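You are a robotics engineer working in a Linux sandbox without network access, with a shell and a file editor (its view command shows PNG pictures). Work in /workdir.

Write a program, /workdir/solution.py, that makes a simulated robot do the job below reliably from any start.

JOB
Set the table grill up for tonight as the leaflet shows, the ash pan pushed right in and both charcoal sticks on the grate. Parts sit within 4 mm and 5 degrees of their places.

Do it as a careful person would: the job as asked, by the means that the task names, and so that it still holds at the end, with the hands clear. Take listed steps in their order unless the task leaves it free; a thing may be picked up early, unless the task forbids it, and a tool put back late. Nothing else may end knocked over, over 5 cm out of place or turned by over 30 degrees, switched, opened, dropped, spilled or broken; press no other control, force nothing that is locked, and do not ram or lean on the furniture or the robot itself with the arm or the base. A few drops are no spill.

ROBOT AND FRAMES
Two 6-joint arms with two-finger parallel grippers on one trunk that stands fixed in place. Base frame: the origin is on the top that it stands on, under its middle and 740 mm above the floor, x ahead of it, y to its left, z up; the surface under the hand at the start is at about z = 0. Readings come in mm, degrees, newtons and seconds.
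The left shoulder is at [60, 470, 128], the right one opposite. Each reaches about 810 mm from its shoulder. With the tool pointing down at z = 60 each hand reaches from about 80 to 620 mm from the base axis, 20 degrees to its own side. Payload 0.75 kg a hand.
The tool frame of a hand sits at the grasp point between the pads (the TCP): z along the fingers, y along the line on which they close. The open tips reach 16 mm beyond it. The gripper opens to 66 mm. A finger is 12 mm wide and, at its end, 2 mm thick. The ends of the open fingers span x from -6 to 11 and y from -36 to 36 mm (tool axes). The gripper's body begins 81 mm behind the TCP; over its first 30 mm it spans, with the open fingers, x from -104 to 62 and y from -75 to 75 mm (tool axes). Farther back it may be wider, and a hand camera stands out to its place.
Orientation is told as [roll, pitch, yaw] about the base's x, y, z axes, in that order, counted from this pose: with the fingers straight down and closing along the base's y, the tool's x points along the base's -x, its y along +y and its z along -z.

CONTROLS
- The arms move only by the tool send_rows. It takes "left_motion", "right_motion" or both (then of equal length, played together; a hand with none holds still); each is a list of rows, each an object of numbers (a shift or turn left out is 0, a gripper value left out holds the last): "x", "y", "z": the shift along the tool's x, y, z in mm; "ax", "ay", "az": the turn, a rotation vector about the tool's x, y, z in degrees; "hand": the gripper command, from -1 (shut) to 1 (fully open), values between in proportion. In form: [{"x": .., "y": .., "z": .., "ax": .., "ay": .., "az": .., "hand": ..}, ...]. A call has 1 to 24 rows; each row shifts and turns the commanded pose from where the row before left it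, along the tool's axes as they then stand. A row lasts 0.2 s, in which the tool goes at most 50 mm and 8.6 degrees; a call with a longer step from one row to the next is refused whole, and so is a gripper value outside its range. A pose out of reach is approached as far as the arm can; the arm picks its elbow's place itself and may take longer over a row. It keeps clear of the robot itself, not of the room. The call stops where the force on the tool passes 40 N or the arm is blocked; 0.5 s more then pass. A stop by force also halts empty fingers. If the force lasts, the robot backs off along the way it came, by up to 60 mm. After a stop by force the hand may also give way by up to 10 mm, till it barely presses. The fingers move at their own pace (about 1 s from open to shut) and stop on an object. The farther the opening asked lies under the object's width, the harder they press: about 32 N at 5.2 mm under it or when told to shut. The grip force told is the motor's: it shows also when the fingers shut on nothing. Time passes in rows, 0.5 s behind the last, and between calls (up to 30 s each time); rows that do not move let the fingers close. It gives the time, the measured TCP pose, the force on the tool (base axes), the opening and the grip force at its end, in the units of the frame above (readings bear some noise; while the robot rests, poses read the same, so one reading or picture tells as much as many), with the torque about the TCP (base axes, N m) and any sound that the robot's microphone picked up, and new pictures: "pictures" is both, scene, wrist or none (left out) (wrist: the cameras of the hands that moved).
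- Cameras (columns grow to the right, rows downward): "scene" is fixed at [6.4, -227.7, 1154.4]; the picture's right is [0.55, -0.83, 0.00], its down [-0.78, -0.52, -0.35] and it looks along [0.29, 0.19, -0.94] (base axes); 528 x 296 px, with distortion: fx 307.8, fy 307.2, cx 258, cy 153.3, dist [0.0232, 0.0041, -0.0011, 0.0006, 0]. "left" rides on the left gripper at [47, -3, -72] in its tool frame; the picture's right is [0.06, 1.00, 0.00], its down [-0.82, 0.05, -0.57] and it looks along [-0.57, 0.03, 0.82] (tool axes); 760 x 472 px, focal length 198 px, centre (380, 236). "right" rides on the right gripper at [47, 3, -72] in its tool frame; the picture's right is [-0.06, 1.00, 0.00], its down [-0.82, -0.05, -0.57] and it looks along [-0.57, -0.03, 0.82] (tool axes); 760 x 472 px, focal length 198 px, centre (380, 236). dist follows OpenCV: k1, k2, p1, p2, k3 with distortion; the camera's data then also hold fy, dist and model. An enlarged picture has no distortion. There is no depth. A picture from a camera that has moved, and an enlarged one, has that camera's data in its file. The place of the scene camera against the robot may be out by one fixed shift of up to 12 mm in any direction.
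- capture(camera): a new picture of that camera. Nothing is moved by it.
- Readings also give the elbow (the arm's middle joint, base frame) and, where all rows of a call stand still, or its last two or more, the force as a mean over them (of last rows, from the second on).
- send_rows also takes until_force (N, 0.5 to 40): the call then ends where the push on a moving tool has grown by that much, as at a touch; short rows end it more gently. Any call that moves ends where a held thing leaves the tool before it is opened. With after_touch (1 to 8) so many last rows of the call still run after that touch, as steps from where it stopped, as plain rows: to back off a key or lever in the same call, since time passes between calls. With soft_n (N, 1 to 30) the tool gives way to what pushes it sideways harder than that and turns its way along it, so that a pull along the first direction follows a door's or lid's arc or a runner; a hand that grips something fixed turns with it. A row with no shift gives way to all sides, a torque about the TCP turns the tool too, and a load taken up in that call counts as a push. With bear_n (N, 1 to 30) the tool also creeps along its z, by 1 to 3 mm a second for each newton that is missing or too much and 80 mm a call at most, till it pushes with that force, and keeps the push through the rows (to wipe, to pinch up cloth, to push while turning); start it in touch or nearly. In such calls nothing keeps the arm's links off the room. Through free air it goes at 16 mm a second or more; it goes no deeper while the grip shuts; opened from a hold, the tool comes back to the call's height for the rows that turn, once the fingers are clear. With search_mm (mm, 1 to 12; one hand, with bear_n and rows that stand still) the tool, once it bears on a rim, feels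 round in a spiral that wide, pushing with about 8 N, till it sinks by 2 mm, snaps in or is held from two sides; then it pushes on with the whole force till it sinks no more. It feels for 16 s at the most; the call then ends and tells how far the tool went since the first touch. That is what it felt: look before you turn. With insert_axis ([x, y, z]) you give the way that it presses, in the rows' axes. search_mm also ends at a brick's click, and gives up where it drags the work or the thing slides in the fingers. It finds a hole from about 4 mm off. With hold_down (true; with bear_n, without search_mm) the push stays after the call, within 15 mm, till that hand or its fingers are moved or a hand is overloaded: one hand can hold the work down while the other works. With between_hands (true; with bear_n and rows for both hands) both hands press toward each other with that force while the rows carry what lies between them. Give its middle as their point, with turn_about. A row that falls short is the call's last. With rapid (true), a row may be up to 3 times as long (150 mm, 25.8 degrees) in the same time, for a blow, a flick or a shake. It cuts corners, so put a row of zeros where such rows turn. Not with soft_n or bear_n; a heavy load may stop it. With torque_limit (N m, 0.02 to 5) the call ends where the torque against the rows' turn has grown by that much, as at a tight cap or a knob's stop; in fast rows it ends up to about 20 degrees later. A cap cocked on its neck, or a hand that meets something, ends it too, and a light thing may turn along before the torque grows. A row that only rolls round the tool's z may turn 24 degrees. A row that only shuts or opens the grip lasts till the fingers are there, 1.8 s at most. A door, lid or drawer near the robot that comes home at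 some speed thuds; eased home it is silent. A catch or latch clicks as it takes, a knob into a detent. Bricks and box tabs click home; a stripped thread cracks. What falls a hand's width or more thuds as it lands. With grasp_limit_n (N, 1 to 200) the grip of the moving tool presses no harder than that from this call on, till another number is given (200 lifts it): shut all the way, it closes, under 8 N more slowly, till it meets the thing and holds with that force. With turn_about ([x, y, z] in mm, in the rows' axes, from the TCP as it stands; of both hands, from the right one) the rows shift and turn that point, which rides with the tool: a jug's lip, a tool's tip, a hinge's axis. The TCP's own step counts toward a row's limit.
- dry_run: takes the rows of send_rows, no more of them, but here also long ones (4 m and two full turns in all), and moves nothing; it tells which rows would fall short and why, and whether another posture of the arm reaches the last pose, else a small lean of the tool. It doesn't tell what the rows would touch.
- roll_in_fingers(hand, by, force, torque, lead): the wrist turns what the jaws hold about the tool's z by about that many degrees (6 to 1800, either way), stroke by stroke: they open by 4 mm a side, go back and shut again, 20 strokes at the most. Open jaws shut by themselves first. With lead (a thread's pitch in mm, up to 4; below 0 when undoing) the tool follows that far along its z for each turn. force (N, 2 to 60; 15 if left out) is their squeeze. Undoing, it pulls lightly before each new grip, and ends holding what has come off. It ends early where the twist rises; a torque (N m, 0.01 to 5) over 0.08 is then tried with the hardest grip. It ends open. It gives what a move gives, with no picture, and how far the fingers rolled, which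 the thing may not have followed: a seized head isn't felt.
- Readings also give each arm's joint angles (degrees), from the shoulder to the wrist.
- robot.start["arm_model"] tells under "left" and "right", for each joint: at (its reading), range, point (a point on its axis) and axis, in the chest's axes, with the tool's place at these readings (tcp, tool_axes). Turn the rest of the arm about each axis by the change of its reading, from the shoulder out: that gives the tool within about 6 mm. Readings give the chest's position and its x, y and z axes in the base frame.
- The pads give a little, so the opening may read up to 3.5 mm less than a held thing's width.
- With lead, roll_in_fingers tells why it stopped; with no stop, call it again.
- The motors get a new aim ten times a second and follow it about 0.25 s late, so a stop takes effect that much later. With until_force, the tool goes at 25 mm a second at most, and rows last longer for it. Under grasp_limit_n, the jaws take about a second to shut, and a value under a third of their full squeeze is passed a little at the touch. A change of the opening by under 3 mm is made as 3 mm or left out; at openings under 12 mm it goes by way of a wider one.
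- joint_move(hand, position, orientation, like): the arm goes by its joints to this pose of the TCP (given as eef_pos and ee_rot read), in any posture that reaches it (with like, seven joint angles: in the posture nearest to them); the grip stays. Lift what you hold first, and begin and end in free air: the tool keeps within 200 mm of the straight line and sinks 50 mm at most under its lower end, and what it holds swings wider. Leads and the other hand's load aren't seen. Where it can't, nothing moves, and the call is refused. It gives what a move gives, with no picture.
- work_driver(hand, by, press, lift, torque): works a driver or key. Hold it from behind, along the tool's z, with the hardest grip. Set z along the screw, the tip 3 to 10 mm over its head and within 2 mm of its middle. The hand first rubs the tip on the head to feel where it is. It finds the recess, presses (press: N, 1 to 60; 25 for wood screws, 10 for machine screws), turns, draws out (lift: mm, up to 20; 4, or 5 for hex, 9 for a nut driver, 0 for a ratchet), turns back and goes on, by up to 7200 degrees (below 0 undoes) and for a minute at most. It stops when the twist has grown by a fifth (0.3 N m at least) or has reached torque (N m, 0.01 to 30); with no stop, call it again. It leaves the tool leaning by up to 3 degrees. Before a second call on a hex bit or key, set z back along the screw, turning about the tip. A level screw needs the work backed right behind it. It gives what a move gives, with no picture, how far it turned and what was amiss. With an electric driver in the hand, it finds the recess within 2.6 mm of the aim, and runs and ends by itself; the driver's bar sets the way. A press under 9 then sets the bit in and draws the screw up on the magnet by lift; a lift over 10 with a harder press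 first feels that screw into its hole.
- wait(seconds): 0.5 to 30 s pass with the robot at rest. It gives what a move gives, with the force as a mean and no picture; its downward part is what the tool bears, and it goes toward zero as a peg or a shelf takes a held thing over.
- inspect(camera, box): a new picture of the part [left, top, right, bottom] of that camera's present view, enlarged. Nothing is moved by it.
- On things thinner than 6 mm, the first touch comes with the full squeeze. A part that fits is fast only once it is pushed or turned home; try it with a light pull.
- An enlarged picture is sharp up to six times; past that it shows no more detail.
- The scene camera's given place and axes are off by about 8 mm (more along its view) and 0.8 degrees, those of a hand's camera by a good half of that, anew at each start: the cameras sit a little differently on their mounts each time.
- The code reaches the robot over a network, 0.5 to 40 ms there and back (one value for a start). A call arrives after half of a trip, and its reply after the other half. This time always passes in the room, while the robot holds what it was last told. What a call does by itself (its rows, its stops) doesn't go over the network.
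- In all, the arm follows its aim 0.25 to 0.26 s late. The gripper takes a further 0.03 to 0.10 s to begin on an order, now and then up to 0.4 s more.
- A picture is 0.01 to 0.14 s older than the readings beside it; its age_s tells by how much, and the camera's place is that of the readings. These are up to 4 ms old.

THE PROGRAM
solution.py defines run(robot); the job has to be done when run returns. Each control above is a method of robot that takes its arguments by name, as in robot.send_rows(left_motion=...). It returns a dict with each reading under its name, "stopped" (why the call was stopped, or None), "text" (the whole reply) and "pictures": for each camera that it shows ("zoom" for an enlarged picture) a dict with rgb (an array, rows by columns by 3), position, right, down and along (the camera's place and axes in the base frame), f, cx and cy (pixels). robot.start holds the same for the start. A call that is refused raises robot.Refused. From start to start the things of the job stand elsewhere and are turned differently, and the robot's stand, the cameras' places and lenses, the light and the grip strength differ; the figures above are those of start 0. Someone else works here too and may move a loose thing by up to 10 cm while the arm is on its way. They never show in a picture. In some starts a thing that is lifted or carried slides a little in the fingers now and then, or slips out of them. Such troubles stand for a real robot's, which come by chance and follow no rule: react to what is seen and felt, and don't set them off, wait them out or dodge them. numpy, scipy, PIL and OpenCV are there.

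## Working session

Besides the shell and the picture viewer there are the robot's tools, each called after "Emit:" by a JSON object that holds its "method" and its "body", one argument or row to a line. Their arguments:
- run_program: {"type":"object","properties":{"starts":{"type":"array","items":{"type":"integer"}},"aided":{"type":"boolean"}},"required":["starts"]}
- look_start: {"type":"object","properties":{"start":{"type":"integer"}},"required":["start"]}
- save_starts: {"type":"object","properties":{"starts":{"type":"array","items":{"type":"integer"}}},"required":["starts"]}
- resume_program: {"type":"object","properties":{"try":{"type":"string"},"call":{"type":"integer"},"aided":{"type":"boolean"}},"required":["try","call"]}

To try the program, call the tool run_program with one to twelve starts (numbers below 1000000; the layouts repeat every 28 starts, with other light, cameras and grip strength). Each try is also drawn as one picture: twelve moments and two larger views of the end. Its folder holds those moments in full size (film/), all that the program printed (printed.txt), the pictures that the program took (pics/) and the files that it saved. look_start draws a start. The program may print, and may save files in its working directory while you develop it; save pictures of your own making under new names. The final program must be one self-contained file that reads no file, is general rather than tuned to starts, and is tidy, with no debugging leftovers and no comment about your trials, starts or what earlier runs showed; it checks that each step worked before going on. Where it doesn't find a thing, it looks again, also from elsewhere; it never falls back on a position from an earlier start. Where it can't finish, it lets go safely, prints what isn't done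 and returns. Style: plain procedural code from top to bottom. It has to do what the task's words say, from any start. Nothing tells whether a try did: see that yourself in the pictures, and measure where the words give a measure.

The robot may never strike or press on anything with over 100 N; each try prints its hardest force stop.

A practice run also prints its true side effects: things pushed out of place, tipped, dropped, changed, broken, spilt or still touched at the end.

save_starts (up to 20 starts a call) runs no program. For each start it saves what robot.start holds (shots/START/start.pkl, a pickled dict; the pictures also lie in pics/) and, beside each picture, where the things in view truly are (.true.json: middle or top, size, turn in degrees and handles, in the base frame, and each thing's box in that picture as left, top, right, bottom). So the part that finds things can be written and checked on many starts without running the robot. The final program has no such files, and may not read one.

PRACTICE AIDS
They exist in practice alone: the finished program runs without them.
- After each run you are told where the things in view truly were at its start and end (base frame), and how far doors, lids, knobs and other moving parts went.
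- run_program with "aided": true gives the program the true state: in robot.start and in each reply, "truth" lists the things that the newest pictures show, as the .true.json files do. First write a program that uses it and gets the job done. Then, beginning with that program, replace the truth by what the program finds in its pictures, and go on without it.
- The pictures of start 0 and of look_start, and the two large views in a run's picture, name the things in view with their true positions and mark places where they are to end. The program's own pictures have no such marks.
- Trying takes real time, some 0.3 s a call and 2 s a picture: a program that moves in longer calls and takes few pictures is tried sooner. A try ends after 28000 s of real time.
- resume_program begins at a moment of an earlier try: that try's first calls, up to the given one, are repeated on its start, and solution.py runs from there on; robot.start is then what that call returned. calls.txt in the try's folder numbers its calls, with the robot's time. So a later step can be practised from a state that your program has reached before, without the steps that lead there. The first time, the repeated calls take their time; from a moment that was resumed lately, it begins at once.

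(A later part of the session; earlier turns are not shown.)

```bash
cd /workdir && cat src/60_look* src/70_survey* src/75_plan*
```

```text
# ---------------------------------------------------------------- looking

def aim_view(view):
    """Sets a view's camera pose and screens from the readings at which it was taken."""
    hand = view["hand"]
    q = {h: view["read"][h] + ARMS[h]["offsets"] for h in HANDS}
    tool, other = tool_at(hand, q[hand]), OTHER[hand]
    shells = fixtures() + link_shells(hand, q[hand])[:1] + link_shells(other, q[other]) + hand_shells(tool_at(other, q[other]), 66)
    view["camera"] = tool @ ARMS[hand]["mount"]
    view["screens"] = finger_screens(tool, view["width"]) + [(s["planes"], T) for s, T in shells]
    return view


def look(hand):
    """A picture from a hand's camera."""
    picture = send(hand, [ARMS[hand]["command"]], pictures="wrist")["pictures"][hand]
    view = new_view(picture, None)
    view.update(hand=hand, read={h: ARMS[h]["read"] for h in HANDS}, width=ARMS[hand]["width"])
    return aim_view(view)


def viewpoint(hand, target, distance, lowest=0, unlike=()):
    """A free posture from which the camera looks down at a point; with `unlike`, one far from those postures."""
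    arm, options = ARMS[hand], []
    for _ in range(1200):
        way, slant, roll, farther = RNG.uniform((-180, 0, -180, 0), (180, 65, 180, 1))
        sight = arm["mount"][:3, 3] + distance * (1 + 1.2 * farther ** 3) * unit(np.array([-0.22, 0, 1]))
        T = pose(target) @ turn(2, way) @ turn(1, slant) @ turn(2, roll) @ DOWN @ pose(-sight)
        q = posture(hand, T)
        if q is not None and T[2, 3] > lowest and 25 < q[2] < 160 and q[4] < 118:
            novelty = min([np.linalg.norm((q - other) * (1, 1, 1, 1.5, 1, 0.4)) for other in unlike], default=0)
            options.append((slant + 150 * farther ** 3 + 0.06 * np.abs(q - arm["q"]).sum() - novelty, q))
    for _, q in sorted(options, key=lambda option: option[0]):
        if room_for(hand, q, 66, around(hand), load_of(hand), 30) > 28:
            return q
    raise Trouble(f"no place for the {hand} camera to look from")


def parking(hand):
    return posture(hand, shift(250, 500 * SIDE[hand], 330) @ DOWN)


def park(hand):
    travel(hand, parking(hand))


def calibrate(sightings):
    """Finds each joint's fixed error, and each camera's small one, from (view, name, fit) of things on the table."""
    names = sorted({name for _, name, _ in sightings})
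    mounts = {hand: ARMS[hand]["fitted mount"] for hand in HANDS}
    expected = np.array([1.5, 0.8, 0.8, 3, 2, 3, 0.8, 0.8, 1.5, 0.3, 0.3, 0.3])
    floor = np.diag([0.6, 0.6, 0.6, 0.15, 0.15, 0.15]) ** 2
    seen = [(view, names.index(name), inv(view["camera"]) @ fit["pose"], np.linalg.inv(np.linalg.cholesky(4 * fit["covariance"] + floor)))
            for view, name, fit in sightings]

    def unpack(x):
        errors = dict(zip(HANDS, x[:24].reshape(2, 12) * expected))
        return ({hand: (errors[hand][:6], mounts[hand] @ nudge(np.eye(4), errors[hand][6:])) for hand in HANDS},
                [flat(nudge(WHERE[name], (dx, dy, 0, 0, 0, dyaw))) for name, (dx, dy, dyaw) in zip(names, x[24:].reshape(-1, 3))])

    def misses(x, scale):
        arms, places = unpack(x)
        cameras = {id(view): tool_at(hand, view["read"][hand] + arms[hand][0]) @ arms[hand][1]
                   for view in {id(s[0]): s[0] for s in seen}.values() for hand in [view["hand"]]}
        found = np.array([weight @ step_between(cameras[id(view)] @ relative, places[k]) for view, k, relative, weight in seen])
        size = (found ** 2).sum(1, keepdims=True) / scale ** 2 + 1e-9
        return np.r_[(found * np.sqrt(np.log1p(size) / size)).ravel(), x[:24]]

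    x = np.zeros(24 + 3 * len(names))
    for scale in (15, 3):
        x = least_squares(misses, x, args=(scale,), max_nfev=12, ftol=1e-3).x
    arms, places = unpack(x)
    for hand in HANDS:
        ARMS[hand]["offsets"], ARMS[hand]["mount"] = arms[hand]
        ARMS[hand]["q"] = ARMS[hand]["read"] + ARMS[hand]["offsets"]
    WHERE.update(zip(names, places))


# ---------------------------------------------------------------- finding the things

PARTS = ("pan", "grate", "stick 1", "stick 2", "rail 1", "rail 2", "guard", "rack")
TABLE = (-150, 786, -720, 768)


def loose_parts():
    return [name for name in PARTS if name not in MOUNTED]


def screened(views, name):
    """The views, knowing which other things may hide the named one."""
    others = [(model_of(other)["planes"], T) for other, T in WHERE.items() if other != name and other != "rack"]
    return [dict(view, screens=view["screens"] + others) for view in views]


def clearest(views, thing, T, count):
    """Those views that show most of a thing at T, and largest."""
    def worth(view):
        seen = apply(inv(view["camera"]) @ T, visible_edges(view, thing, T)[:, :3])
        return (1 / seen[:, 2]).sum()
    return sorted(views, key=worth, reverse=True)[:count]


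def find_body(views):
    """Where the body stands and which way round, from views whose poses are still some degrees off."""
    body, area, fits = MODELS["body"], (-48, 768, -504, 504), []
    for view in views:
        for _, T in proposals("body", table_map([view], area, RIM)[0], area, np.eye(4), RIM, 2):
            fit = locate(body, [view], T, spread(T, 2, 1.5, view["camera"]) + spread(T, (6, 6, 10), (2.5, 2.5, 3)))
            if fit["match"] > 0.75 and fit["count"] > 300:
                fits.append(flat(fit["pose"]))
    if not fits:
        raise Trouble("the grill's body was not found")
    return min(fits, key=lambda T: sum(min(apart(T, other)[0], 80) for other in fits))


def sightings_of(name, views, shifts, turns):
    T, thing = WHERE[name], model_of(name)
    fits = [(view, name, locate(thing, [view], T, spread(T, shifts, turns, view["camera"])))
            for view in screened(views, name) if len(visible_edges(view, thing, T)) > 0.12 * len(thing["edges"])]
    return [(view, name, fit) for view, name, fit in fits if fit["match"] > 0.62]


def calibrate_on_body(views):
    for shifts, turns in ((7, 2.8), (2, 0.6)):
        sightings = sightings_of("body", views, shifts, turns)
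        if any(sum(view["hand"] == hand for view, _, _ in sightings) < 3 for hand in HANDS):
            raise Trouble("the grill's body was not seen often enough")
        both = [sum(refine(MODELS["body"], [view], T, T, spread(T, 1, 0.3))["match"] for view, _, fit in sightings
                    for T in [fit["pose"] @ turn(2, angle)]) for angle in (0, 180)]
        calibrate(sightings)
        WHERE["body"] = WHERE["body"] @ turn(2, 180 * np.argmax(both))
        for view in views:
            aim_view(view)


def find_leaflet(views):
    """The leaflet stands somewhere along the back of the table and faces the robot."""
    leaflet, views, fits = MODELS["leaflet"], screened(views, "leaflet"), []
    for y in range(-600, 721, 110):
        T = on_table(630, y, -90)
        T = locate(leaflet, clearest(views, leaflet, T, 4), T, spread(T, (45, 50, 0.1), (0.05, 0.05, 5)))["pose"]
        fits.append(refine(leaflet, views, T, T, spread(T, (4, 4, 0.1), (0.05, 0.05, 2))))
    best = max(fits, key=lambda fit: (fit["match"] - 0.4) * fit["count"])
    if best["match"] < 0.58:
        raise Trouble("the leaflet was not found")
    return flat(best["pose"])


def candidates(name, views, area, rest=np.eye(4), count=6):
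    """Poses at which a part may lie on the table, with their merits, the best first."""
    kind, thing, views, found = kind_of(name), model_of(name), screened(views, name), []
    for score, T in proposals(kind, table_map(views, area, LEVELS[kind])[0], area, rest, LEVELS[kind], count):
        fit = locate(thing, clearest(views, thing, T, 4), T, spread(T, (4, 4, 0.3), (0.1, 0.1, 5 if kind == "stick" else 3)))
        if clearance([(thing, fit["pose"])], [(model_of(other), place) for other, place in WHERE.items() if other != name]) > -4:
            found.append((score + fit["match"] * min(1, fit["count"] / 40), fit["pose"]))
    return sorted(found, key=lambda pair: -pair[0])


def scan(hand, target, distance, lowest, unlike=()):
    travel(hand, viewpoint(hand, target, distance, lowest, unlike), 66)
    return look(hand)


def sweep(hand, scatter):
    """Pictures of a hand's half of the table, from places that vary by `scatter`."""
    targets = np.array([(380, 480), (600, 250), (100, 230), (380, 20)]) * (1, SIDE[hand]) + RNG.uniform(-scatter, scatter, (4, 2))
    views = [scan(hand, (x, y, 0), 460, 310) for x, y in targets]
    park(hand)
    return views


def survey(scatter):
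    """Looks the table over with both hands, calibrates them on the grill's body and finds everything."""
    WHERE.clear()
    views = []
    for hand in HANDS:
        views += sweep(hand, scatter)
        ARMS[hand]["mount"] = ARMS[hand]["fitted mount"] = fit_mount(hand, views[-4:])
    WHERE["body"] = find_body([aim_view(view) for view in views])
    for hand in HANDS:
        used = []
        for _ in range(3):
            views.append(scan(hand, WHERE["body"][:3, 3] + (0, 0, 70), 350, 300, used))
            used.append(ARMS[hand]["q"])
        park(hand)
    calibrate_on_body(views)
    WHERE["leaflet"] = find_leaflet(views)
    for name in ("pan", "grate", "rack", "rail 1", "rail 2", "stick 1", "stick 2", "guard"):
        found = candidates(name, views, TABLE)
        log("found", name, [(round(merit, 2), T[:2, 3].round()) for merit, T in found[:3]])  #dev
        if found and found[0][0] > 1.15:
            WHERE[name] = found[0][1]


# ---------------------------------------------------------------- planning how to move a part

PAD = shift(2, 0, 10)   # the middle of the pads' working ends, in the tool frame


def new_grip(at, tips, closing, tilts, lean, jaws, cost=0):
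    """A way to hold a thing: where the pads go, how low their tips reach, the direction in which they close, how the
    tool may tilt about that direction and lean across it, and the openings for coming, holding and leaving."""
    return dict(zip(("open", "shut", "free"), jaws), at=at, tips=tips, closing=closing, tilts=tilts, lean=lean, cost=cost)


GRIPS = {
    "pan": [new_grip((0, -66), 8, 90, range(-60, 1, 10), 10, (34, 14, 26))]
    + [new_grip((x, 0), 7, 90, (-30, -15, 0, 15, 30), 0, (24, 1, 16), 2) for x in (-49, 49)],
    "grate": [new_grip((0, 0), 18, 90, range(-40, 41, 10), 20, (30, 8, 22))],
    "stick": [new_grip((0, 0), 9, 90, range(-40, 41, 10), 20, (54, 36, 44))],
    "rail": [new_grip((0, 0), 2, 0, range(-45, 46, 15), 30, (26, 14, 20))],
    "guard": [new_grip((0, 28.6), 36, 0, range(-45, 46, 15), 30, (30, 3, 16))],
    "rack": [new_grip((0, -6), 10, 90, range(-30, 31, 10), 0, (32, 27, 32))],
}
SEATS = {   # where each kind of part belongs, in the body's frame
    "pan": [shift(0, -29.5, SLOT_FLOOR)], "grate": [shift(z=LEDGE)], "stick": [shift(x, 0, LEDGE + 7.4) for x in (-56, 56)],
    "rail": [shift(0, y, NOTCH_FLOOR) for y in (37, -37)], "guard": [shift(0, 43.4, RIM)], "rack": [shift(z=116.5)],
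}
WAYS_IN = {   # the shifts from its seat through which a part is brought in
    "pan": [(0, -142, 3.5), (0, -124, 3.5), (0, -70, 3.5), (0, -12, 2.5)], "grate": [(0, 0, 90), (0, 0, 72), (0, 0, 8)],
    "stick": [(0, 0, 78), (0, 0, 12)], "rail": [(0, 0, 32), (0, 0, 11)], "guard": [(0, 0, 42), (0, 0, 23)], "rack": [(0, 0, 45), (0, 0, 19)],
}
WAY_DOWN = np.array([shift(z=z) for z in (55, 8, 0)])
HAND_OVER = 3.0   # what it costs to set a part down and take it again


def grasp_pose(grip, tilt, flip, lean=0):
    """The tool's pose in the frame of the thing that it takes."""
    t, a = np.radians([abs(tilt), abs(lean)])
    dip = (6 * np.cos(t) + 5 * np.sin(t)) * np.cos(a)
    height = max(grip["tips"] + dip, 0.5 + dip + (grip["open"] / 2 + 2) * np.sin(a))
    return shift(*grip["at"], height) @ turn(2, grip["closing"]) @ turn(0, lean) @ turn(1, tilt) @ turn(2, flip) @ DOWN @ inv(PAD)


@functools.cache
def grasps_of(kind, most_lean):
    """Each grasp has the tool's pose on the resting part ("taking") and once the jaws have squared the part ("held")."""
    return [dict(grip, hand=hand, cost=grip["cost"] + (tilt / 35) ** 2 + (lean / 10) ** 2,
                 taking=grasp_pose(grip, tilt, flip, lean), held=grasp_pose(grip, tilt, flip))
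            for hand in HANDS for grip in GRIPS[kind] for tilt in grip["tilts"] for flip in (0, 180)
            for lean in range(-30, 31, 5) if abs(lean) <= min(most_lean, grip["lean"])]


def twins(kind, T):
    """The poses in which a part looks and fits the same."""
    return [T @ turn(2, angle) for angle in range(0, 360, TURNS.get(kind, 360))]


def usual_seat(name):
    return SEATS[kind_of(name)][name.endswith("2")]


def built_up_to(name, B):
    """The body at B, with the parts of the leaflet's earlier steps in their seats."""
    earlier = [other for other in PARTS[:PARTS.index(name)] if kind_of(other) != kind_of(name)]
    return {"body": B, **{other: B @ usual_seat(other) for other in earlier}}


def free_seats(kind):
    taken = [WHERE[name] for name in MOUNTED if kind_of(name) == kind]
    return [seat for seat in SEATS[kind] if all(apart(WHERE["body"] @ seat, T)[0] > 20 for T in taken)]


def ways_in(kind, seats):
    """The poses, in the body's frame, through which a part may get to one of the seats."""
    return np.array([[shift(*step) @ twin for step in WAYS_IN[kind]] + [twin] for seat in seats for twin in twins(kind, seat)])


def way_to_grasp(T, back=60):
    """The tool's poses on its way to a grasp at T: it comes from above and along its fingers."""
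    away = unit((0, 0, 1) - T[..., :3, 2])
    way = np.repeat(T[..., None, :, :], 3, -3)
    way[..., :3, 3] += np.array([back, back / 2, 0])[:, None] * away[..., None, :]
    return way


def hand_clear(tools, width, others, fingers, palm):
    return all(clearance(shells[:1], others, palm) >= palm and clearance(shells[1:], others, fingers) >= fingers
               and height_of(shells[:1]) > palm for T in tools[::-1] for shells in [hand_shells(T, width)])


def arm_clear(hand, tools, others):
    for q, reached, T in zip(*postures(hand, tools), tools):
        shells, links = hand_shells(T, 66), link_shells(hand, q)
        if not reached or clearance(links[1:], others, 12) < 12 or clearance(shells, links[:1], 8) < 8 or wall_gap(shells + links) < 0:
            return False
    return True


def can_pick(name, grasp, T, layout):
    others, tools = obstacles(layout, [name]), way_to_grasp(T @ grasp["taking"])
    return hand_clear(tools, grasp["open"], others, 2.5, 8) and arm_clear(grasp["hand"], tools, others)


def can_put(name, grasp, way, layout, touching):
    """Whether a held part can go along a way, coming near only the things in `touching`, and the hand can leave it there."""
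    others, tools = obstacles(layout, [name]), np.vstack([way @ grasp["held"], way_to_grasp(way[-1] @ grasp["held"], 30)[:2]])
    part = [(model_of(name), T) for T in way]
    return (hand_clear(tools, grasp["free"], others, 0.5, 6) and arm_clear(grasp["hand"], tools, others)
            and clearance(part, obstacles(layout, [name] + touching), 6) >= 6 and wall_gap(part) > 15)


def pick_options(name, T, most_lean):
    """The grasps within reach for a part at T, the cheapest first."""
    options = [dict(grasp, cost=grasp["cost"] + strain(grasp["hand"], way_to_grasp(tool))
                    + 5 * sum(hand == grasp["hand"] and max(apart(tool, other)) < 15 for hand, other in FAILED))
               for grasp in grasps_of(kind_of(name), most_lean) for tool in [T @ grasp["taking"]]]
    return sorted((grasp for grasp in options if np.isfinite(grasp["cost"])), key=lambda grasp: grasp["cost"])


def direct_move(name):
    """The best grasp, with its way, that takes a part to a free seat in one go; or None."""
    ways = WHERE["body"] @ ways_in(kind_of(name), free_seats(kind_of(name)))
    plans = [dict(grasp, cost=grasp["cost"] + extra, way=way) for grasp in pick_options(name, WHERE[name], 10)
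             for way, extra in zip(ways, strain(grasp["hand"], ways @ grasp["held"])) if np.isfinite(extra)]
    return next((plan for plan in sorted(plans, key=lambda plan: plan["cost"])
                 if can_pick(name, plan, WHERE[name], WHERE) and can_put(name, plan, plan["way"], WHERE, ["body"] + MOUNTED)), None)


def ways_to_pick(name, layout):
    """The grasps by which a part can be taken from where it lies, each in its least leaning form."""
    found = []
    for grasp in pick_options(name, layout[name], 30):
        known = any(grasp["hand"] == other["hand"] and np.allclose(grasp["held"], other["held"]) for other in found)
        if not known and can_pick(name, grasp, layout[name], layout):
            found.append(grasp)
    return found


def move_aside(name, firsts, body, keep_out):
    """One of the grasps `firsts`, with a way that sets the part down on a free spot, if possible one from which it can
    go to its seat once the body stands at `body`; or None."""
    if not firsts:
        return None
    kind, thing, grill = kind_of(name), model_of(name), built_up_to(name, body)
    ways = body @ ways_in(kind, free_seats(kind))
    seconds = [grasp for grasp in grasps_of(kind, 0) if any(can_put(name, grasp, way, dict(grill, leaflet=WHERE["leaflet"]), list(grill))
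                                                            for way in ways[np.isfinite(strain(grasp["hand"], ways @ grasp["held"]))])]
    spots = np.array([on_table(*row) for row in RNG.uniform((40, -600, -180), (600, 500, 180), (9000, 3))])
    spots = spots[is_free(thing, spots, obstacles(WHERE, [name]) + keep_out, 18)]
    there = np.array([grasp["cost"] + strain(grasp["hand"], spots[:, None] @ (WAY_DOWN @ grasp["held"])) for grasp in firsts])
    onward = np.array([grasp["cost"] + strain(grasp["hand"], way_to_grasp(spots @ grasp["held"])) for grasp in seconds]
                      + [12 + np.linalg.norm(spots[:, :2, 3] - body[:2, 3], axis=1) / 50])
    costs = there.min(0) + onward.min(0) + np.linalg.norm(spots[:, :2, 3] - WHERE[name][:2, 3], axis=1) / 400
    for k in np.argsort(costs)[:np.isfinite(costs).sum()]:
        way = spots[k] @ WAY_DOWN
        if wall_gap([(thing, spots[k])]) > 50 and (onward[:, k].min() >= 12 or any(
                can_pick(name, grasp, spots[k], {**WHERE, **grill}) for grasp, cost in zip(seconds, onward[:, k]) if cost < 12)):
            for n in np.argsort(there[:, k])[:np.isfinite(there[:, k]).sum()]:
                if can_put(name, firsts[n], way, WHERE, []):
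                    return dict(firsts[n], way=way)
    return None


def is_free(thing, spots, others, margin):
    """On which of many spots a thing keeps a margin from all others, as seen from above."""
    low, cell = np.array([-400, -1000]), 4
    plan = np.full((500, 350), 255, np.uint8)
    for other, T in others:
        points = apply(T, other["points"])
        cv2.fillConvexPoly(plan, cv2.convexHull(((points[points[:, 2] < 200, :2] - low) / cell).astype(np.int32)), 0)
    room = cv2.distanceTransform(plan, cv2.DIST_L2, 3) * cell
    outline = np.unique(np.round(thing["points"][:, :2] / 10), axis=0) * 10
    cells = ((outline @ spots[:, :2, :2].transpose(0, 2, 1) + spots[:, None, :2, 3] - low) / cell).astype(int)
    return room[cells[..., 1], cells[..., 0]].min(1) > margin
```

```bash
cd /workdir && cat src/77_tow* src/80_handle*
```

```text
# ---------------------------------------------------------------- planning how to slide the body

GYRATION = 115.0   # how far from its middle the body's feet rub, on the whole
WALL_GRIPS = [new_grip(at, RIM - 26, closing, (0, -20, 20, -40, 40), 0, (50, 22, 50))
              for at, closing in [((x, 0), 90) for x in (-114, 114)] + [((x, y), 0) for x in (-70, 0, 70) for y in (-64, 64)]]


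def drift(at, heading, length):
    """How the body moves, in its own frame, when a point of it is drawn by `length` with a pull toward `heading`."""
    pull = np.array([np.cos(np.radians(heading)), np.sin(np.radians(heading))])
    spin = (at[0] * pull[1] - at[1] * pull[0]) / GYRATION ** 2 + 1e-9
    time = length / np.linalg.norm(pull + spin * np.array([-at[1], at[0]]))
    pivot = shift(-pull[1] / spin, pull[0] / spin)
    return pivot @ turn(2, np.degrees(spin * time)) @ inv(pivot)


STROKES = [(np.array([drift(grip["at"], heading, part * length) for part in np.linspace(0, 1, 6)]),
            np.array([grasp_pose(grip, tilt, flip) for tilt in grip["tilts"] for flip in (0, 180)]))
           for grip in WALL_GRIPS for heading in range(0, 360, 20) for length in (30, 60, 100, 140)]
STROKE_ENDS = np.array([path[-1] for path, _ in STROKES])


def remoteness(A, B):
    """How far the body has to slide between two poses, on the whole; A may be an array."""
    angle = np.arctan2(A[..., 1, 0] * B[0, 0] - A[..., 0, 0] * B[1, 0], A[..., 0, 0] * B[0, 0] + A[..., 1, 0] * B[1, 0])
    return np.hypot(np.linalg.norm(A[..., :2, 3] - B[:2, 3], axis=-1), GYRATION * angle)


def next_stroke(B, goal):
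    """The pull that takes the body from B nearest to the goal: hand, grasp and the body's poses."""
    fixed = obstacles({"leaflet": WHERE["leaflet"]})
    inside = [(model_of(name), inv(WHERE["body"]) @ WHERE[name]) for name in MOUNTED]
    left = remoteness(B @ STROKE_ENDS, goal)
    for k in np.argsort(left)[:(left < remoteness(B, goal) - 8).sum()]:
        path, grasps = B @ STROKES[k][0], STROKES[k][1]
        ways = np.concatenate([way_to_grasp(path[0] @ grasps), path[1:] @ grasps[:, None], way_to_grasp(path[-1] @ grasps, 40)[:, :1]], 1)
        options = sorted((cost + 0.15 * (n // 2), hand, n) for hand in HANDS for n, cost in enumerate(strain(hand, ways)) if cost < 2)
        bodies = [(MODELS["body"], T) for T in path[1:]]
        if options and clearance(bodies, fixed, 25) >= 25 and wall_gap(bodies) > 25:
            for _, hand, n in options:
                if hand_clear(ways[n], 50, fixed, 15, 15) and arm_clear(hand, ways[n], fixed) and hand_clear(grasps[n:n + 1], 50, inside, 2, 6):
                    return dict(WALL_GRIPS[0], hand=hand, taking=grasps[n], held=grasps[n], path=path)
    return None


@functools.cache
def seatings(name):
    """The grasps, with ways in the body's frame, by which a part gets to its seat past the parts before it."""
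    kind, others = kind_of(name), [(model_of(other), T) for other, T in built_up_to(name, np.eye(4)).items()]
    return [dict(grasp, way=way) for grasp in grasps_of(kind, 0) for way in ways_in(kind, [usual_seat(name)])
            if hand_clear(way @ grasp["held"], grasp["free"], others, 0.5, 6)]


def effort(bodies):
    """For each of the body's poses, what it would cost to put the remaining parts in."""
    total = np.zeros(len(bodies))
    for name in loose_parts():
        open_ones = np.isfinite(total)
        total[open_ones] += np.min([plan["cost"] + min(strain(plan["hand"], way_to_grasp(WHERE[name] @ plan["held"])), HAND_OVER)
                                    + strain(plan["hand"], bodies[open_ones, None] @ (plan["way"] @ plan["held"])[[0, -1]])
                                    for plan in seatings(name)], 0)
    return total


def way_open(name, B, layout):
    """Whether a part can be brought to its seat with the body at B, past the other things of a layout."""
    grill = built_up_to(name, B)
    return any(np.isfinite(strain(plan["hand"], way @ plan["held"])) and can_put(name, plan, way, {**layout, **grill}, list(grill))
               for plan in seatings(name) for way in [B @ plan["way"]])


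def workable(B):
    """Whether the remaining parts can be put in with the body at B, once loose things are out of the way."""
    return all(way_open(name, B, {"leaflet": WHERE["leaflet"]}) for name in loose_parts())


def pan_lane(B):
    """The room before the slot that must stay free till the pan is in."""
    return [(MODELS["pan"], B @ shift(0, y, 3.5) @ usual_seat("pan")) for y in (-165, -80) if "pan" not in MOUNTED]


def in_the_way(path):
    """The loose parts that the body would brush on a path, or hem in at its end."""
    bodies, later = [(MODELS["body"], B) for B in path], dict(WHERE, body=path[-1])
    return [name for name in loose_parts() for part in [[(model_of(name), WHERE[name])]]
            if clearance(part, bodies, 16) < 16 or clearance(part, bodies[-1:], 70) < 70
            and not any(can_pick(name, grasp, WHERE[name], later) for grasp in pick_options(name, WHERE[name], 10))]


def tow_path(goal):
    """The body's poses on its way to a goal, or None if it cannot be drawn there."""
    path = [WHERE["body"]]
    while remoteness(path[-1], goal) > 15:
        stroke = next_stroke(path[-1], goal)
        if stroke is None or len(path) > 40:
            return None
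        path += list(stroke["path"][1:])
    return path


def plan_tow():
    """A path for the body to a pose near by, at and around which the remaining parts can be put in."""
    goals = np.array([on_table(x, y, yaw) for x in range(180, 500, 30) for y in range(-200, 221, 30) for yaw in range(0, 360, 15)])
    nearby = np.array([on_table(x, y, yaw) for x, y, yaw in itertools.product((-10, 10), (-10, 10), (-4, 4))])
    costs, plans = effort(goals) + remoteness(goals, WHERE["body"]) / 25, []
    for k in np.argsort(costs)[:np.isfinite(costs).sum()]:
        if len(plans) < 5 and all(remoteness(goals[k], plan[1][-1]) > 45 for plan in plans) \
                and clearance([(MODELS["body"], goals[k])], obstacles({"leaflet": WHERE["leaflet"]}), 30) >= 30 \
                and np.isfinite(effort(goals[k] @ nearby)).all() and all(workable(B) for B in goals[k] @ nearby):
            path = tow_path(goals[k])
            if path is not None and len(path) > 1:
                plans.append((costs[k] + HAND_OVER * len(in_the_way(path)), path + [goals[k]]))
    if not plans:
        raise Trouble("there is no place to slide the body to")
    return min(plans, key=lambda plan: plan[0])[1]


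# ---------------------------------------------------------------- handling the parts

PRECISION = {"pan": 1.2, "grate": 1.3, "stick": 1.5, "rail": 0.7, "guard": 0.9, "rack": 1.0}   # how closely a part is lined up
PUSH_HOME = {"pan": (0, 4, -1.5)}   # how far beyond its seat a part is commanded, if not just downward


def set_place(name, T):
    """Notes where a thing is; what is mounted goes with the body."""
    if name == "body":
        for other in MOUNTED:
            WHERE[other] = T @ inv(WHERE["body"]) @ WHERE[other]
    WHERE[name] = T


def lose(name):
    """Gives up what was known of a part's place, so that it is searched for."""
    if name in PARTS:
        del WHERE[name]
    raise Trouble(f"the {name} is not where it should be")


def fit_near(views, name, T, doubt):
    """Fits a resting thing that should lie within about `doubt` of T."""
    thing = model_of(name)
    fit = locate(thing, screened(views, name), T, spread(T, (doubt, doubt, 2), (0.6, 0.6, doubt * 50 / thing["radius"])))
    log("observe", name, fit, T, views[0])  #dev
    return fit


def convincing(fit):
    return fit["match"] > 0.5 and fit["worst"] > 0.2 and fit["count"] >= 15


def observe(view, name, doubt):
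    """Corrects a resting thing's pose from a view."""
    fit = fit_near([view], name, WHERE[name], doubt)
    if not convincing(fit):
        lose(name)
    set_place(name, fit["pose"])


def in_good_view(view, name, T):
    """Whether a view shows enough of a thing at T to tell if it is there."""
    thing = model_of(name)
    shown = len(visible_edges(screened([view], name)[0], thing, T))
    return shown > max(20, 0.15 * len(thing["edges"])) and apart(view["camera"], T)[0] < 450


def watch(view, shells, but):
    """Makes sure that none of the loose parts near some shells has been moved."""
    for name in loose_parts():
        if name != but and clearance([(model_of(name), WHERE[name])], shells, 100) < 100 and in_good_view(view, name, WHERE[name]) \
                and fit_near([view], name, WHERE[name], 4)["match"] < 0.45:
            lose(name)


def observe_load(view):
    """Corrects, from a hand's own view, how its load sits in the fingers."""
    arm, tool = ARMS[view["hand"]], tool_of(view["hand"])
    name = arm["holds"]
    T, thing, views, fit = WHERE[name], model_of(name), screened([view], name), {"match": -1}
    for shifts, turns in (((1.5, 0.7, 1.5), (2, 3, 1.5)), ((7, 1, 7), (6, 12, 3)), ((10, 1, 10), (8, 30, 4))):
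        if fit["match"] < 0.55 or turns[1] < 30:
            wider = locate(thing, views, T, spread(T, shifts, turns, tool @ PAD))
            fit = wider if wider["match"] > fit["match"] + 0.08 else fit
    log("load", name, fit, T, view)  #dev
    if fit["match"] < 0.42:
        raise Trouble(f"the {name} is not in the {view['hand']} hand as it should be")
    arm["grasp"], WHERE[name] = inv(fit["pose"]) @ tool, fit["pose"]


def go_to(hand, T, width=None):
    """Takes the tool to T by a free way, with the other arm out of it."""
    other, q = OTHER[hand], posture(hand, T)
    if q is None:
        raise Trouble(f"out of the {hand} arm's reach")
    if np.abs(ARMS[other]["q"] - parking(other)).max() > 8:
        park(other)
    travel(hand, q, width)


def take_hold(name, plan):
    """Shuts the fingers on a resting thing; gives the tool's pose in the thing's frame."""
    hand, taking = plan["hand"], plan["taking"]
    arm, hover = ARMS[hand], way_to_grasp(WHERE[name] @ taking)[0]
    go_to(hand, hover, 66 if hand_clear([hover], 66, obstacles(WHERE), 10, 0) else plan["open"])
    arm["plan"], arm["exit"] = plan, hover
    view = look(hand)
    observe(view, name, 6)
    watch(view, hand_shells(WHERE[name] @ taking, plan["open"]), name)
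    glide(hand, way_to_grasp(WHERE[name] @ taking)[1], 8, plan["open"])
    observe(look(hand), name, 2)
    settle(hand, way_to_grasp(WHERE[name] @ taking)[1], 1.5)
    FAILED.append((hand, WHERE[name] @ taking))
    if not ease(hand, WHERE[name] @ taking, 16):
        raise Trouble(f"the {hand} hand did not get to the {name}")
    observe(look(hand), name, 1.5)
    miss = step_between(taking, inv(WHERE[name]) @ tool_of(hand))[:3]
    set_jaws(hand, 0)
    log("shut", name, miss, arm["width"])  #dev
    if abs(arm["width"] - plan["shut"]) > 4:
        raise Trouble(f"the {name} was not gripped")
    FAILED.pop()
    closing = plan["held"][:3, 1]
    return pose(miss - closing * (closing @ miss)) @ plan["held"]


def pick(name, plan):
    hand = plan["hand"]
    arm = ARMS[hand]
    arm["grasp"] = take_hold(name, plan)
    arm["holds"], arm["exit"] = name, shift(z=55) @ tool_of(hand)
    glide(hand, shift(z=10) @ tool_of(hand), 4, free=False)
    back_out(hand)
    observe_load(look(hand))


def back_out(hand):
    """Takes the hand from where it works back into free air."""
    goal, ARMS[hand]["exit"] = ARMS[hand]["exit"], None
    if goal is not None:
        glide(hand, goal, 8, free=False)


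def let_go(hand):
    """Takes the strain off the arm, opens the fingers and draws them back."""
    arm = ARMS[hand]
    arm["holds"] = None
    glide(hand, tool_of(hand), free=False)
    set_jaws(hand, arm["plan"]["free"])
    arm["exit"], nearer, _ = way_to_grasp(tool_of(hand), 45)
    glide(hand, nearer, 5, free=False)
    back_out(hand)


def put_down(name, plan):
    """Sets the held part on the table, where the plan's way ends."""
    hand, way = plan["hand"], plan["way"]
    arm = ARMS[hand]

    def grasp():
        return arm["grasp"] if apart(arm["grasp"], plan["held"])[1] < 8 else plan["held"]

    go_to(hand, shift(z=max(0, -height_of([(model_of(name), way[-1] @ grasp() @ inv(arm["grasp"]))]))) @ way[0] @ grasp())
    view = look(hand)
    with contextlib.suppress(Trouble):
        observe_load(view)
    arm["exit"] = tool_of(hand)
    glide(hand, way[1] @ grasp(), 6, free=False)
    ease(hand, shift(z=-2) @ way[2] @ grasp())
    let_go(hand)
    WHERE[name] = way[2]
    observe(look(hand), name, 4)


def put_in(name, plan):
    """Takes the held part along the plan's way to its seat, guided by pictures of both it and the body."""
    hand, kind, way = plan["hand"], kind_of(name), inv(WHERE["body"]) @ plan["way"]
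    arm, thing = ARMS[hand], model_of(name)

    def aim(place, offset=np.zeros(6)):
        return WHERE["body"] @ nudge(place, offset) @ arm["grasp"]

    def look_again(doubt):
        view = look(hand)
        observe_load(view)
        observe(view, "body", doubt)
        return view

    go_to(hand, aim(way[0]))
    watch(look_again(5), [(thing, WHERE[name])], name)
    tools = np.array([aim(place) for place in way])
    if not postures(hand, tools)[1].all() or not hand_clear(tools, plan["shut"], obstacles(WHERE, [name]), -2, 2):
        raise Trouble(f"the {name} sits badly in the fingers")
    glide(hand, aim(way[0]))
    arm["exit"] = aim(way[0])
    for place in way[1:-1]:
        if not ease(hand, aim(place), 22):
            raise Trouble(f"the {name} caught on its way in")
        look_again(1.5)
        settle(hand, aim(place), PRECISION[kind])
        log("settled", name, step_between(tool_of(hand), aim(place)))  #dev
    offset = np.zeros(6)
    for attempt in range(8):
        ease(hand, aim(shift(*PUSH_HOME.get(kind, (0, 0, -2))) @ way[-1], offset), 30)
        look_again(1.5)
        place = inv(WHERE["body"]) @ WHERE[name]
        miss = step_between(place, way[-1])
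        log("down", name, miss, np.array(misfit(thing, place, way[-1])))  #dev
        if np.linalg.norm(miss[:2]) < 2.2 and misfit(thing, place, way[-1])[1] < 4:
            let_go(hand)
            return way[-1]
        offset = np.clip(0.5 * offset + 0.7 * miss + (attempt > 0) * RNG.normal(size=6) * (0.8, 0.6, 0, 0, 0, 0.2), -3, 3) * (1, 1, 0, 0, 0, 0.5)
        glide(hand, aim(way[-2], offset), 4, free=False)
    raise Trouble(f"the {name} did not go into its seat")


def sits(name, seat, view):
    """Whether a view shows a part in a seat of the body."""
    observe(view, "body", 3)
    fit = fit_near([view], name, WHERE["body"] @ seat, 2)
    miss = step_between(inv(WHERE["body"]) @ fit["pose"], seat)
    log("sits", name, miss)  #dev
    return convincing(fit) and np.linalg.norm(miss[:3]) < 3.2 and np.linalg.norm(miss[3:]) < 3


def draw_body(stroke):
    """Slides the body along a stroke by one of its walls. The arm is soft, so the command leads by what the tool lags."""
    hand, moves = stroke["hand"], inv(stroke["path"][0]) @ stroke["path"]
    grasp = take_hold("body", stroke)
    path, lag, last = WHERE["body"] @ moves, np.zeros(6), tool_of(hand)
    for B in list(path[1:]) + [path[-1]] * 2:
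        aim = nudge(B @ grasp, lag)
        postures_on = line_path(hand, last, aim, 6)
        if postures_on is None:
            break
        drive(hand, postures_on, free=False)
        behind = step_between(tool_of(hand), B @ grasp)
        log("tow", behind, ARMS[hand]["force"])  #dev
        set_place("body", flat(tool_of(hand) @ inv(grasp)))
        last, lag = aim, np.clip(lag + 0.6 * behind, -35, 35) * (1, 1, 0, 0, 0, 0)
    glide(hand, tool_of(hand), free=False)
    set_place("body", flat(tool_of(hand) @ inv(grasp)))
    let_go(hand)
    B, view = WHERE["body"], look(hand)
    set_place("body", flat(locate(MODELS["body"], screened([view], "body"), B, spread(B, (4, 4, 2), (0.5, 0.5, 8), B @ pose(grasp[:3, 3])))["pose"]))
    observe(view, "body", 3)
    set_place("body", flat(WHERE["body"]))
    log("towed", step_between(path[-1], WHERE["body"]), step_between(B, WHERE["body"]))  #dev
```

```bash
cd /workdir && cat src/85_recover* src/90_run* dev/harness.py dev/dv.py dev/show.py dev/pl2.py; ls dev runs
```

```text
# ---------------------------------------------------------------- when something has gone wrong

def close_look(target, distance, lowest):
    """A picture of a point from above, by whichever hand gets there."""
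    for hand in sorted(HANDS, key=lambda hand: np.linalg.norm(shoulder(hand) - target)):
        with contextlib.suppress(Trouble):
            go_to(hand, tool_at(hand, viewpoint(hand, target, distance, lowest)), 66)
            return look(hand)
    raise Trouble("no hand gets to a place to look from")


def empty_hand(hand):
    """Backs a hand out of what it was doing; what it still holds is set down on a free spot."""
    arm = ARMS[hand]
    name, plan = arm["holds"], arm["plan"]
    if name and arm["width"] < 0.5 * plan["shut"]:
        del WHERE[name]
        arm["holds"] = name = None
    if arm["exit"] is not None and not name:
        set_jaws(hand, max(arm["width"], plan["free"]))
    back_out(hand)
    take_command(hand)
    if name:
        plan = move_aside(name, [plan], WHERE["body"], [] if name == "pan" else pan_lane(WHERE["body"]))
        if plan is None:
            raise Trouble(f"there is no room to set the {name} down")
        put_down(name, plan)


def search(name, views):
    """Finds a lost part: each likely place is looked at closely."""
    thing, B = model_of(name), WHERE["body"]
    places = [T for _, T in candidates(name, views, TABLE)[:3]]
    for seat in ways_in(kind_of(name), free_seats(kind_of(name)))[:, -1]:
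        T = B @ seat
        fit = locate(thing, clearest(screened(views, name), thing, T, 3), T, spread(T, 6, 4))
        if fit["match"] > 0.5:
            places.insert(1, fit["pose"])
    for T in places:
        fit = fit_near([close_look(T[:3, 3], 230, T[2, 3] + 140)], name, T, 4)
        if convincing(fit) and fit["match"] > 0.6:
            WHERE[name] = fit["pose"]
            return
    raise Trouble(f"the {name} was not found")


def look_over(scatter):
    """Looks at everything anew, and searches for what is no longer in its place."""
    views = [view for hand in HANDS for view in sweep(hand, scatter)]
    for name in ["body"] + [name for name in loose_parts() if name in WHERE]:
        T = WHERE[name]
        fits = [fit_near([view], name, T, 4) for view in clearest(screened(views, name), model_of(name), T, 2)]
        best = max(fits, key=lambda fit: fit["match"])
        if name == "body" and (best["match"] < 0.7 or apart(best["pose"], T)[0] > 8):
            found = find_body(views)
            set_place(name, min((found, found @ turn(2, 180)), key=lambda B: apart(B, T)[1]))
        elif name != "body" and not convincing(best):
            del WHERE[name]
    for name in loose_parts():
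        if name not in WHERE:
            search(name, views)


# ---------------------------------------------------------------- the job

MOST_TROUBLES = 14


def set_aside(name, body, keep_out):
    """Moves a part to a free spot from which it can later be mounted; False if no hand can take it there."""
    plan = move_aside(name, ways_to_pick(name, WHERE), body, keep_out + ([] if name == "pan" else pan_lane(body)))
    log("aside", name, plan and (plan["hand"], plan["at"], plan["taking"][:3, 2], plan["way"][-1][:2, 3]))  #dev
    if plan:
        pick(name, plan)
        put_down(name, plan)
    return plan is not None


def bring_body_in_reach():
    """Slides the body to where the hands can put the remaining parts in, clearing its path first."""
    goal = None
    for _ in range(10):
        if workable(WHERE["body"]) and (goal is None or remoteness(WHERE["body"], goal) < 30):
            return
        path = None if goal is None else tow_path(goal)
        path = plan_tow() if path is None or len(path) == 1 else path + [goal]
        goal = path[-1]
        log("tow plan", len(path), WHERE["body"][:2, 3], round(yaw_of(WHERE["body"])), goal[:2, 3], round(yaw_of(goal)))  #dev
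        for name in in_the_way(path):
            if not set_aside(name, goal, [(MODELS["body"], B) for B in path]):
                raise Trouble(f"the {name} cannot be moved out of the body's way")
        draw_body(next_stroke(WHERE["body"], goal))
    raise Trouble("the grill's body did not get within reach")


def make_way(name):
    """Does one thing toward mounting a part that cannot go to its seat directly."""
    B = WHERE["body"]
    lane_blocked = name == "pan" and not way_open(name, B, WHERE)
    if not lane_blocked and set_aside(name, B, []):
        return
    crowded = pan_lane(B) if lane_blocked else [(model_of(name), WHERE[name])]
    others = sorted(set(loose_parts()) - {name}, key=lambda other: clearance([(model_of(other), WHERE[other])], crowded, 300))
    if not any(set_aside(other, B, crowded) for other in others[:2]):
        raise Trouble(f"no hand can take the {name}")


def mount(name):
    """Brings a part to its seat and makes sure that it sits there."""
    for _ in range(6):
        plan = direct_move(name)
        if plan:
            break
        make_way(name)
    else:
        raise Trouble(f"no way was found to bring the {name} to its seat")
    log("plan", name, plan["hand"], plan["taking"][:3, 2])  #dev
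    hand, B = plan["hand"], WHERE["body"]
    pick(name, plan)
    seat = put_in(name, plan)
    if hand_clear([tool_of(hand)], 66, obstacles(WHERE), 4, 0):
        set_jaws(hand, 66)
    if not sits(name, seat, look(hand)) and not sits(name, seat, close_look((B @ seat)[:3, 3], 250, 230)):
        lose(name)
    MOUNTED.append(name)
    WHERE[name] = WHERE["body"] @ seat
    if apart(B, WHERE["body"])[0] < 8 and apart(B, WHERE["body"])[1] < 2.5:
        set_place("body", B)


def check_grill():
    """Looks at the finished grill from above and from the front; a part that is seen out of its seat counts as loose again."""
    B = WHERE["body"]
    views = [close_look(apply(B, target), 260, 250) for target in ((0, 0, RIM), (0, -160, 60))]
    for name in MOUNTED:
        seat = inv(WHERE["body"]) @ WHERE[name]
        shown = [view for view in views if in_good_view(view, name, WHERE[name])]
        log("check", name, [sits(name, seat, view) for view in shown])  #dev


def run(robot):
    wake(robot)
    for troubles in range(MOST_TROUBLES):
        try:
            for hand in HANDS:
                empty_hand(hand)
            for hand in HANDS:
                park(hand)
            if "leaflet" not in WHERE:
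                survey(20 * troubles)
            if troubles or any(name not in WHERE for name in PARTS):
                look_over(60)
            while loose_parts():
                bring_body_in_reach()
                mount(loose_parts()[0])
            check_grill()
            break
        except Trouble as trouble:
            log("TROUBLE", trouble)  #dev
            print(f"Trying again: {trouble}.")
    for step in (empty_hand, park):
        for hand in HANDS:
            with contextlib.suppress(Trouble):
                step(hand)
    print("Not done: " + ", ".join(loose_parts()) + "." if loose_parts() else "The grill is set up.")


import pickle, time as _time
np.set_printoptions(precision=1, suppress=True, linewidth=200)
_LOG = {"n": 0, "calls": 0, "t": 0, "file": None, "seen": {}}
def _packed(view):
    if "id" not in view["kept"]:
        _LOG["n"] += 1; view["kept"]["id"] = _LOG["n"]
    return view["kept"]["id"]
def _dump(f, rec):
    with open(f, "ab") as f: pickle.dump(rec, f)
def log(*a):
    if _LOG["file"] is None: _LOG["file"] = open("log.txt", "w")
    if len(a) > 2 and isinstance(a[2], dict) and "match" in a[2]:
        tag, name, fit, T, view = a
        _dump("fits.pkl", dict(tag=tag, name=name, fit=fit, prior=T, id=_packed(view), where=dict(WHERE), hand=view["hand"], width=view["width"], holds=ARMS[view["hand"]]["holds"],
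                               tool=tool_at(view["hand"], view["read"][view["hand"]] + ARMS[view["hand"]]["offsets"]), camera=view["camera"], mounted=list(MOUNTED)))
        a = (tag, name, "#%d" % _packed(view), "%.2f/%.2f/%d" % (fit["match"], fit["worst"], fit["count"]), step_between(np.eye(4), inv(T) @ fit["pose"]))
    print("%d t%.0f" % (_LOG["calls"], _LOG["t"]), *a, file=_LOG["file"], flush=True)
def drove(hand, wanted, way, free):
    arm = ARMS[hand]; q = wanted[-1]
    _dump("drives.pkl", dict(hand=hand, q=q, read=arm["read"], way=way, lead=lead(hand, q, way), holds=arm["holds"], grasp=arm["grasp"], free=free, start=wanted[0], rows=len(wanted) - 1, call=_LOG["calls"], force=arm["force"]))
_note, _look, _run = note, look, run
def note(reply):
    _LOG["calls"] += 1; _LOG["t"] = reply.get("time", 0); _LOG["truth"] = reply.get("truth")
    if reply.get("stopped"): log("STOP", reply["stopped"], reply["text"][:300].replace("\n", " | "))
    return _note(reply)
_new_view = new_view
def new_view(picture, camera, screens=()):
    view = _new_view(picture, camera, screens)
    view["kept"]["png"] = cv2.imencode(".jpg", picture["rgb"], [cv2.IMWRITE_JPEG_QUALITY, 97])[1]
    return view
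def look(hand):
    view = _look(hand)
    _dump("views.pkl", dict(id=_packed(view), rgb=view["kept"].pop("png"), f=view["f"], centre=view["centre"], hand=hand, read=view["read"], width=view["width"], camera=view["camera"],
                            truth=_LOG.get("truth"), call=_LOG["calls"], where=dict(WHERE), mounted=list(MOUNTED), arms={h: {k: a.get(k) for k in ("offsets", "mount", "holds", "grasp")} for h, a in ARMS.items()}))
    return view
def run(robot):
    t0 = _time.process_time()
    try: _run(robot)
    finally:
        log("cpu", _time.process_time() - t0)
        _dump("end.pkl", (robot.start.get("truth"), robot.capture(camera="scene").get("truth")))
from sol import *
import pickle,json,time,sys
np.set_printoptions(precision=2,suppress=True,linewidth=170)
def unpack(p):
    if p is None: return None
    p=dict(p); p['rgb']=cv2.imdecode(p['rgb'],1); return p
def read_pose(r,h): return pose(r[h+'_eef_pos'],Rotation.from_euler('xyz',r[h+'_ee_rot'],degrees=True).as_matrix())@DOWN
def draw(view,items,sc=1,im=None):
    if im is None: im=cv2.resize(np.clip(view['image'],0,255).astype('u1')[:,:,::-1],None,fx=sc,fy=sc,interpolation=cv2.INTER_CUBIC)
    for it in items:
        th,T=it[:2]; col=it[2] if len(it)>2 else (0,255,0)
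        e=visible_edges(view,th,T)
        for u in (project(view,apply(inv(view['camera'])@T,e[:,:3]))+.5)*sc: cv2.rectangle(im,(int(u[0]),int(u[1])),(int(u[0])+(sc>1),int(u[1])+1),col,-1)
    return im
def tile(ims,cols,out='/tmp/m.png',sc=1):
    ims=[cv2.resize(i,None,fx=sc,fy=sc,interpolation=cv2.INTER_AREA) for i in ims] if sc!=1 else ims
    h=max(i.shape[0] for i in ims);w=max(i.shape[1] for i in ims); M=np.zeros(((len(ims)+cols-1)//cols*h,cols*w,3),np.uint8)
    for k,i in enumerate(ims): M[k//cols*h:][:i.shape[0],k%cols*w:][:,:i.shape[1]]=i
    cv2.imwrite(out,M)
KIND={'table grill body':'body','ash pan':'pan','fire grate':'grate','charcoal stick':'stick','steel rail':'rail','wind guard':'guard','grill rack':'rack','leaflet':'leaflet'}
def true_pose(t):
    T=on_table(*t['centre'][:2],t['yaw'])
    return T@shift(y=34) if t['name']=='grill rack' else T
def load_survey(run):
    truth,V=pickle.load(open(f'/workdir/runs/{run}/survey.pkl','rb'))
    WHERE.clear()
    for h in HANDS: ARMS[h]=dict(offsets=np.zeros(6),mount=camera_mount(h),holds=None,read=V[0]['read'][h],width=66)
    views=[]
    for v in V:
        w=new_view(unpack(v['picture']),None); w.update(hand=v['hand'],read=v['read'],width=v['width'],tag=v.get('tag')); views.append(w)
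    for h in HANDS: ARMS[h]['mount']=ARMS[h]['fitted mount']=fit_mount(h,[v for v in views if v['hand']==h][:4])
    for v in views: aim_view(v)
    T={}
    for t in truth:
        k=KIND[t['name']]; P=true_pose(t)
        if any(kind_of(n)==k and apart(P,Q)[0]<8 for n,Q in T.items()): continue
        T[k if k not in('stick','rail') else k+' %d'%(1+sum(kind_of(n)==k for n in T))]=P
    return T,views
def calibrated(run):
    T,views=load_survey(run); _,W,A=pickle.load(open('/workdir/dev/sv1.pkl','rb'))[run]
    WHERE.update(W); ARMS.update(A)
    for v in views: aim_view(v)
    return T,views
def layout_of(start):
    import glob
    T={}
    for st in (start%28,start%28+28):
      for p in sorted(glob.glob(f'/workdir/shots/{st}/**/*.true.json',recursive=True)):
        d=json.load(open(p)); d=d if isinstance(d,list) else d.get('things',d.get('truth'))
        for t in d:
            if t['name'] not in KIND: continue
            k=KIND[t['name']]; P=true_pose(t)
            if any(kind_of(n)==k and apart(P,Q)[0]<8 for n,Q in T.items()): continue
            T[k if k not in('stick','rail') else k+' %d'%(1+sum(kind_of(n)==k for n in T))]=P
    if 'leaflet' not in T: T['leaflet']=on_table(680,T['body'][1,3]+400,-90)
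    return T
def recs(run,f):
    import glob
    f=open(glob.glob(f'/workdir/runs/*{run}*/{f}.pkl')[-1],'rb')
    while True:
        try: yield pickle.load(f)
        except EOFError: return
def views_of(run): return {r['id']:r for r in recs(run,'views')}
def restore(r):
    WHERE.clear(); WHERE.update(r['where']); MOUNTED[:]=r['mounted']
    for h in HANDS: ARMS[h]=dict(r['arms'][h],read=r['read'][h],q=r['read'][h]+r['arms'][h]['offsets'],width=r['width'] if h==r['hand'] else 66,exit=None,plan=None)
def view_of(r):
    v=new_view(dict(rgb=cv2.imdecode(r['rgb'],1),f=r['f'],cx=r['centre'][0]+.5,cy=r['centre'][1]+.5),r['camera'])
    v.update(hand=r['hand'],width=r['width'],read=r['read']); return aim_view(v)
def truth_str(r,names=None): return '; '.join('%s %s y%d t%d'%(KIND[t['name']],[int(x) for x in t['centre']],t['yaw'],t['tilt']) for t in r['truth'] or [] if t['name'] in KIND and (not names or KIND[t['name']] in names))
# show.py RUN id id ... [l,t,r,b] [raw]: overlays
from dv import *
V=views_of(sys.argv[1]); F=list(recs(sys.argv[1],'fits')); ims=[]; crop=[a for a in sys.argv[2:] if ',' in a]
for i in [int(a) for a in sys.argv[2:] if a.isdigit()]:
    sc=2 if crop else 1; restore(V[i]); v=view_of(V[i]); im=draw(v,[],sc)
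    for r in F:
        if r['id']==i and 'raw' not in sys.argv:
            WHERE.clear(); WHERE.update(r['where'])
            im=draw(screened([v],r['name'])[0],[(model_of(r['name']),r['fit']['pose'],(0,255,0) if r['name']!='body' else (255,0,255))],sc,im)
    if crop: l,t,rr,b=map(int,crop[0].split(',')); im=im[2*t:2*b,2*l:2*rr].copy()
    cv2.putText(im,str(i),(5,20),0,.7,(0,255,255),2); ims.append(im)
tile(ims,min(len(ims),3 if len(ims)!=4 else 2),sc=.7 if len(ims)>2 and not crop else 1)
# offline dry run of the top-level planning with perfect execution
import sol
from dv import *
def fmt(B): return '(%d,%d,%d)'%(B[0,3],B[1,3],yaw_of(B))
def lean(p): return np.degrees(np.arcsin(abs(p['taking'][2,1])))
S=[]
sol.pick=lambda n,p: None
def pd(n,p): WHERE[n]=p['way'][-1]; S.append('%s>%s%s%s'%(n[:3],p['hand'][0].upper(),'%d'%round(lean(p)) if lean(p)>1 else '','s' if n=='pan' and p['at'][0] else ''))
sol.put_down=pd
def db(s): set_place('body',s['path'][-1]); S.append('tow'+s['hand'][0]+fmt(WHERE['body']))
sol.draw_body=db
def pi(n,p): S.append('%s:%s'%(n[:3],p['hand'][0])); return inv(WHERE['body'])@p['way'][-1]
sol.put_in=pi; sol.sits=lambda *a:True; sol.look=lambda h:None; sol.set_jaws=lambda *a:None
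sol.tool_of=lambda h:shift(z=500)
for st in map(int,sys.argv[1:]):
    L=layout_of(st); WHERE.clear(); WHERE.update(L); MOUNTED.clear(); t0=time.time(); S[:]=[fmt(L['body'])]
    try:
        while loose_parts():
            bring_body_in_reach()
            mount(loose_parts()[0])
    except Trouble as t: S.append('FAIL '+str(t))
    print(st,' '.join(S),'%.0fs'%(time.time()-t0),flush=True)
dev:
base.py
body.pkl
cal1.py
cal2.py
cal3.py
cal_008_start11.pkl
cal_008_start5.pkl
dr1.py
dr2.py
dr3.py
dr4.py
dr5.py
dr6.py
dr7.py
dv.py
exp1.py
exp2.py
exp3.py
exp4.py
exp5.py
exp6.py
harness.py
kin0.py
lf.py
m_body.py
m_fing.py
m_grate.py
m_guard.py
m_pan.py
m_rack.py
mont.py
pl1.py
pl2.py
show.py
sol.py
sv1.pkl
sv1.py
sv2.py
sv3.py
sv4.py
sv5.py
sv6.py
sv7.py
sv8.py
vis0.py

runs:
002_start1
004_start1
005_start1
006_start10
007_start10
008_start11
008_start48
008_start5
009_start10
010_start10
011_start10
012_start10
014_start28
015_start29
015_start30
015_start33
015_start36
015_start38
015_start39
015_start42
015_start45
015_start46
015_start52
016_start39
017_start48
018_start48
019_start48
020_start48
021_start56
021_start57
021_start58
021_start63
021_start70
021_start76
```

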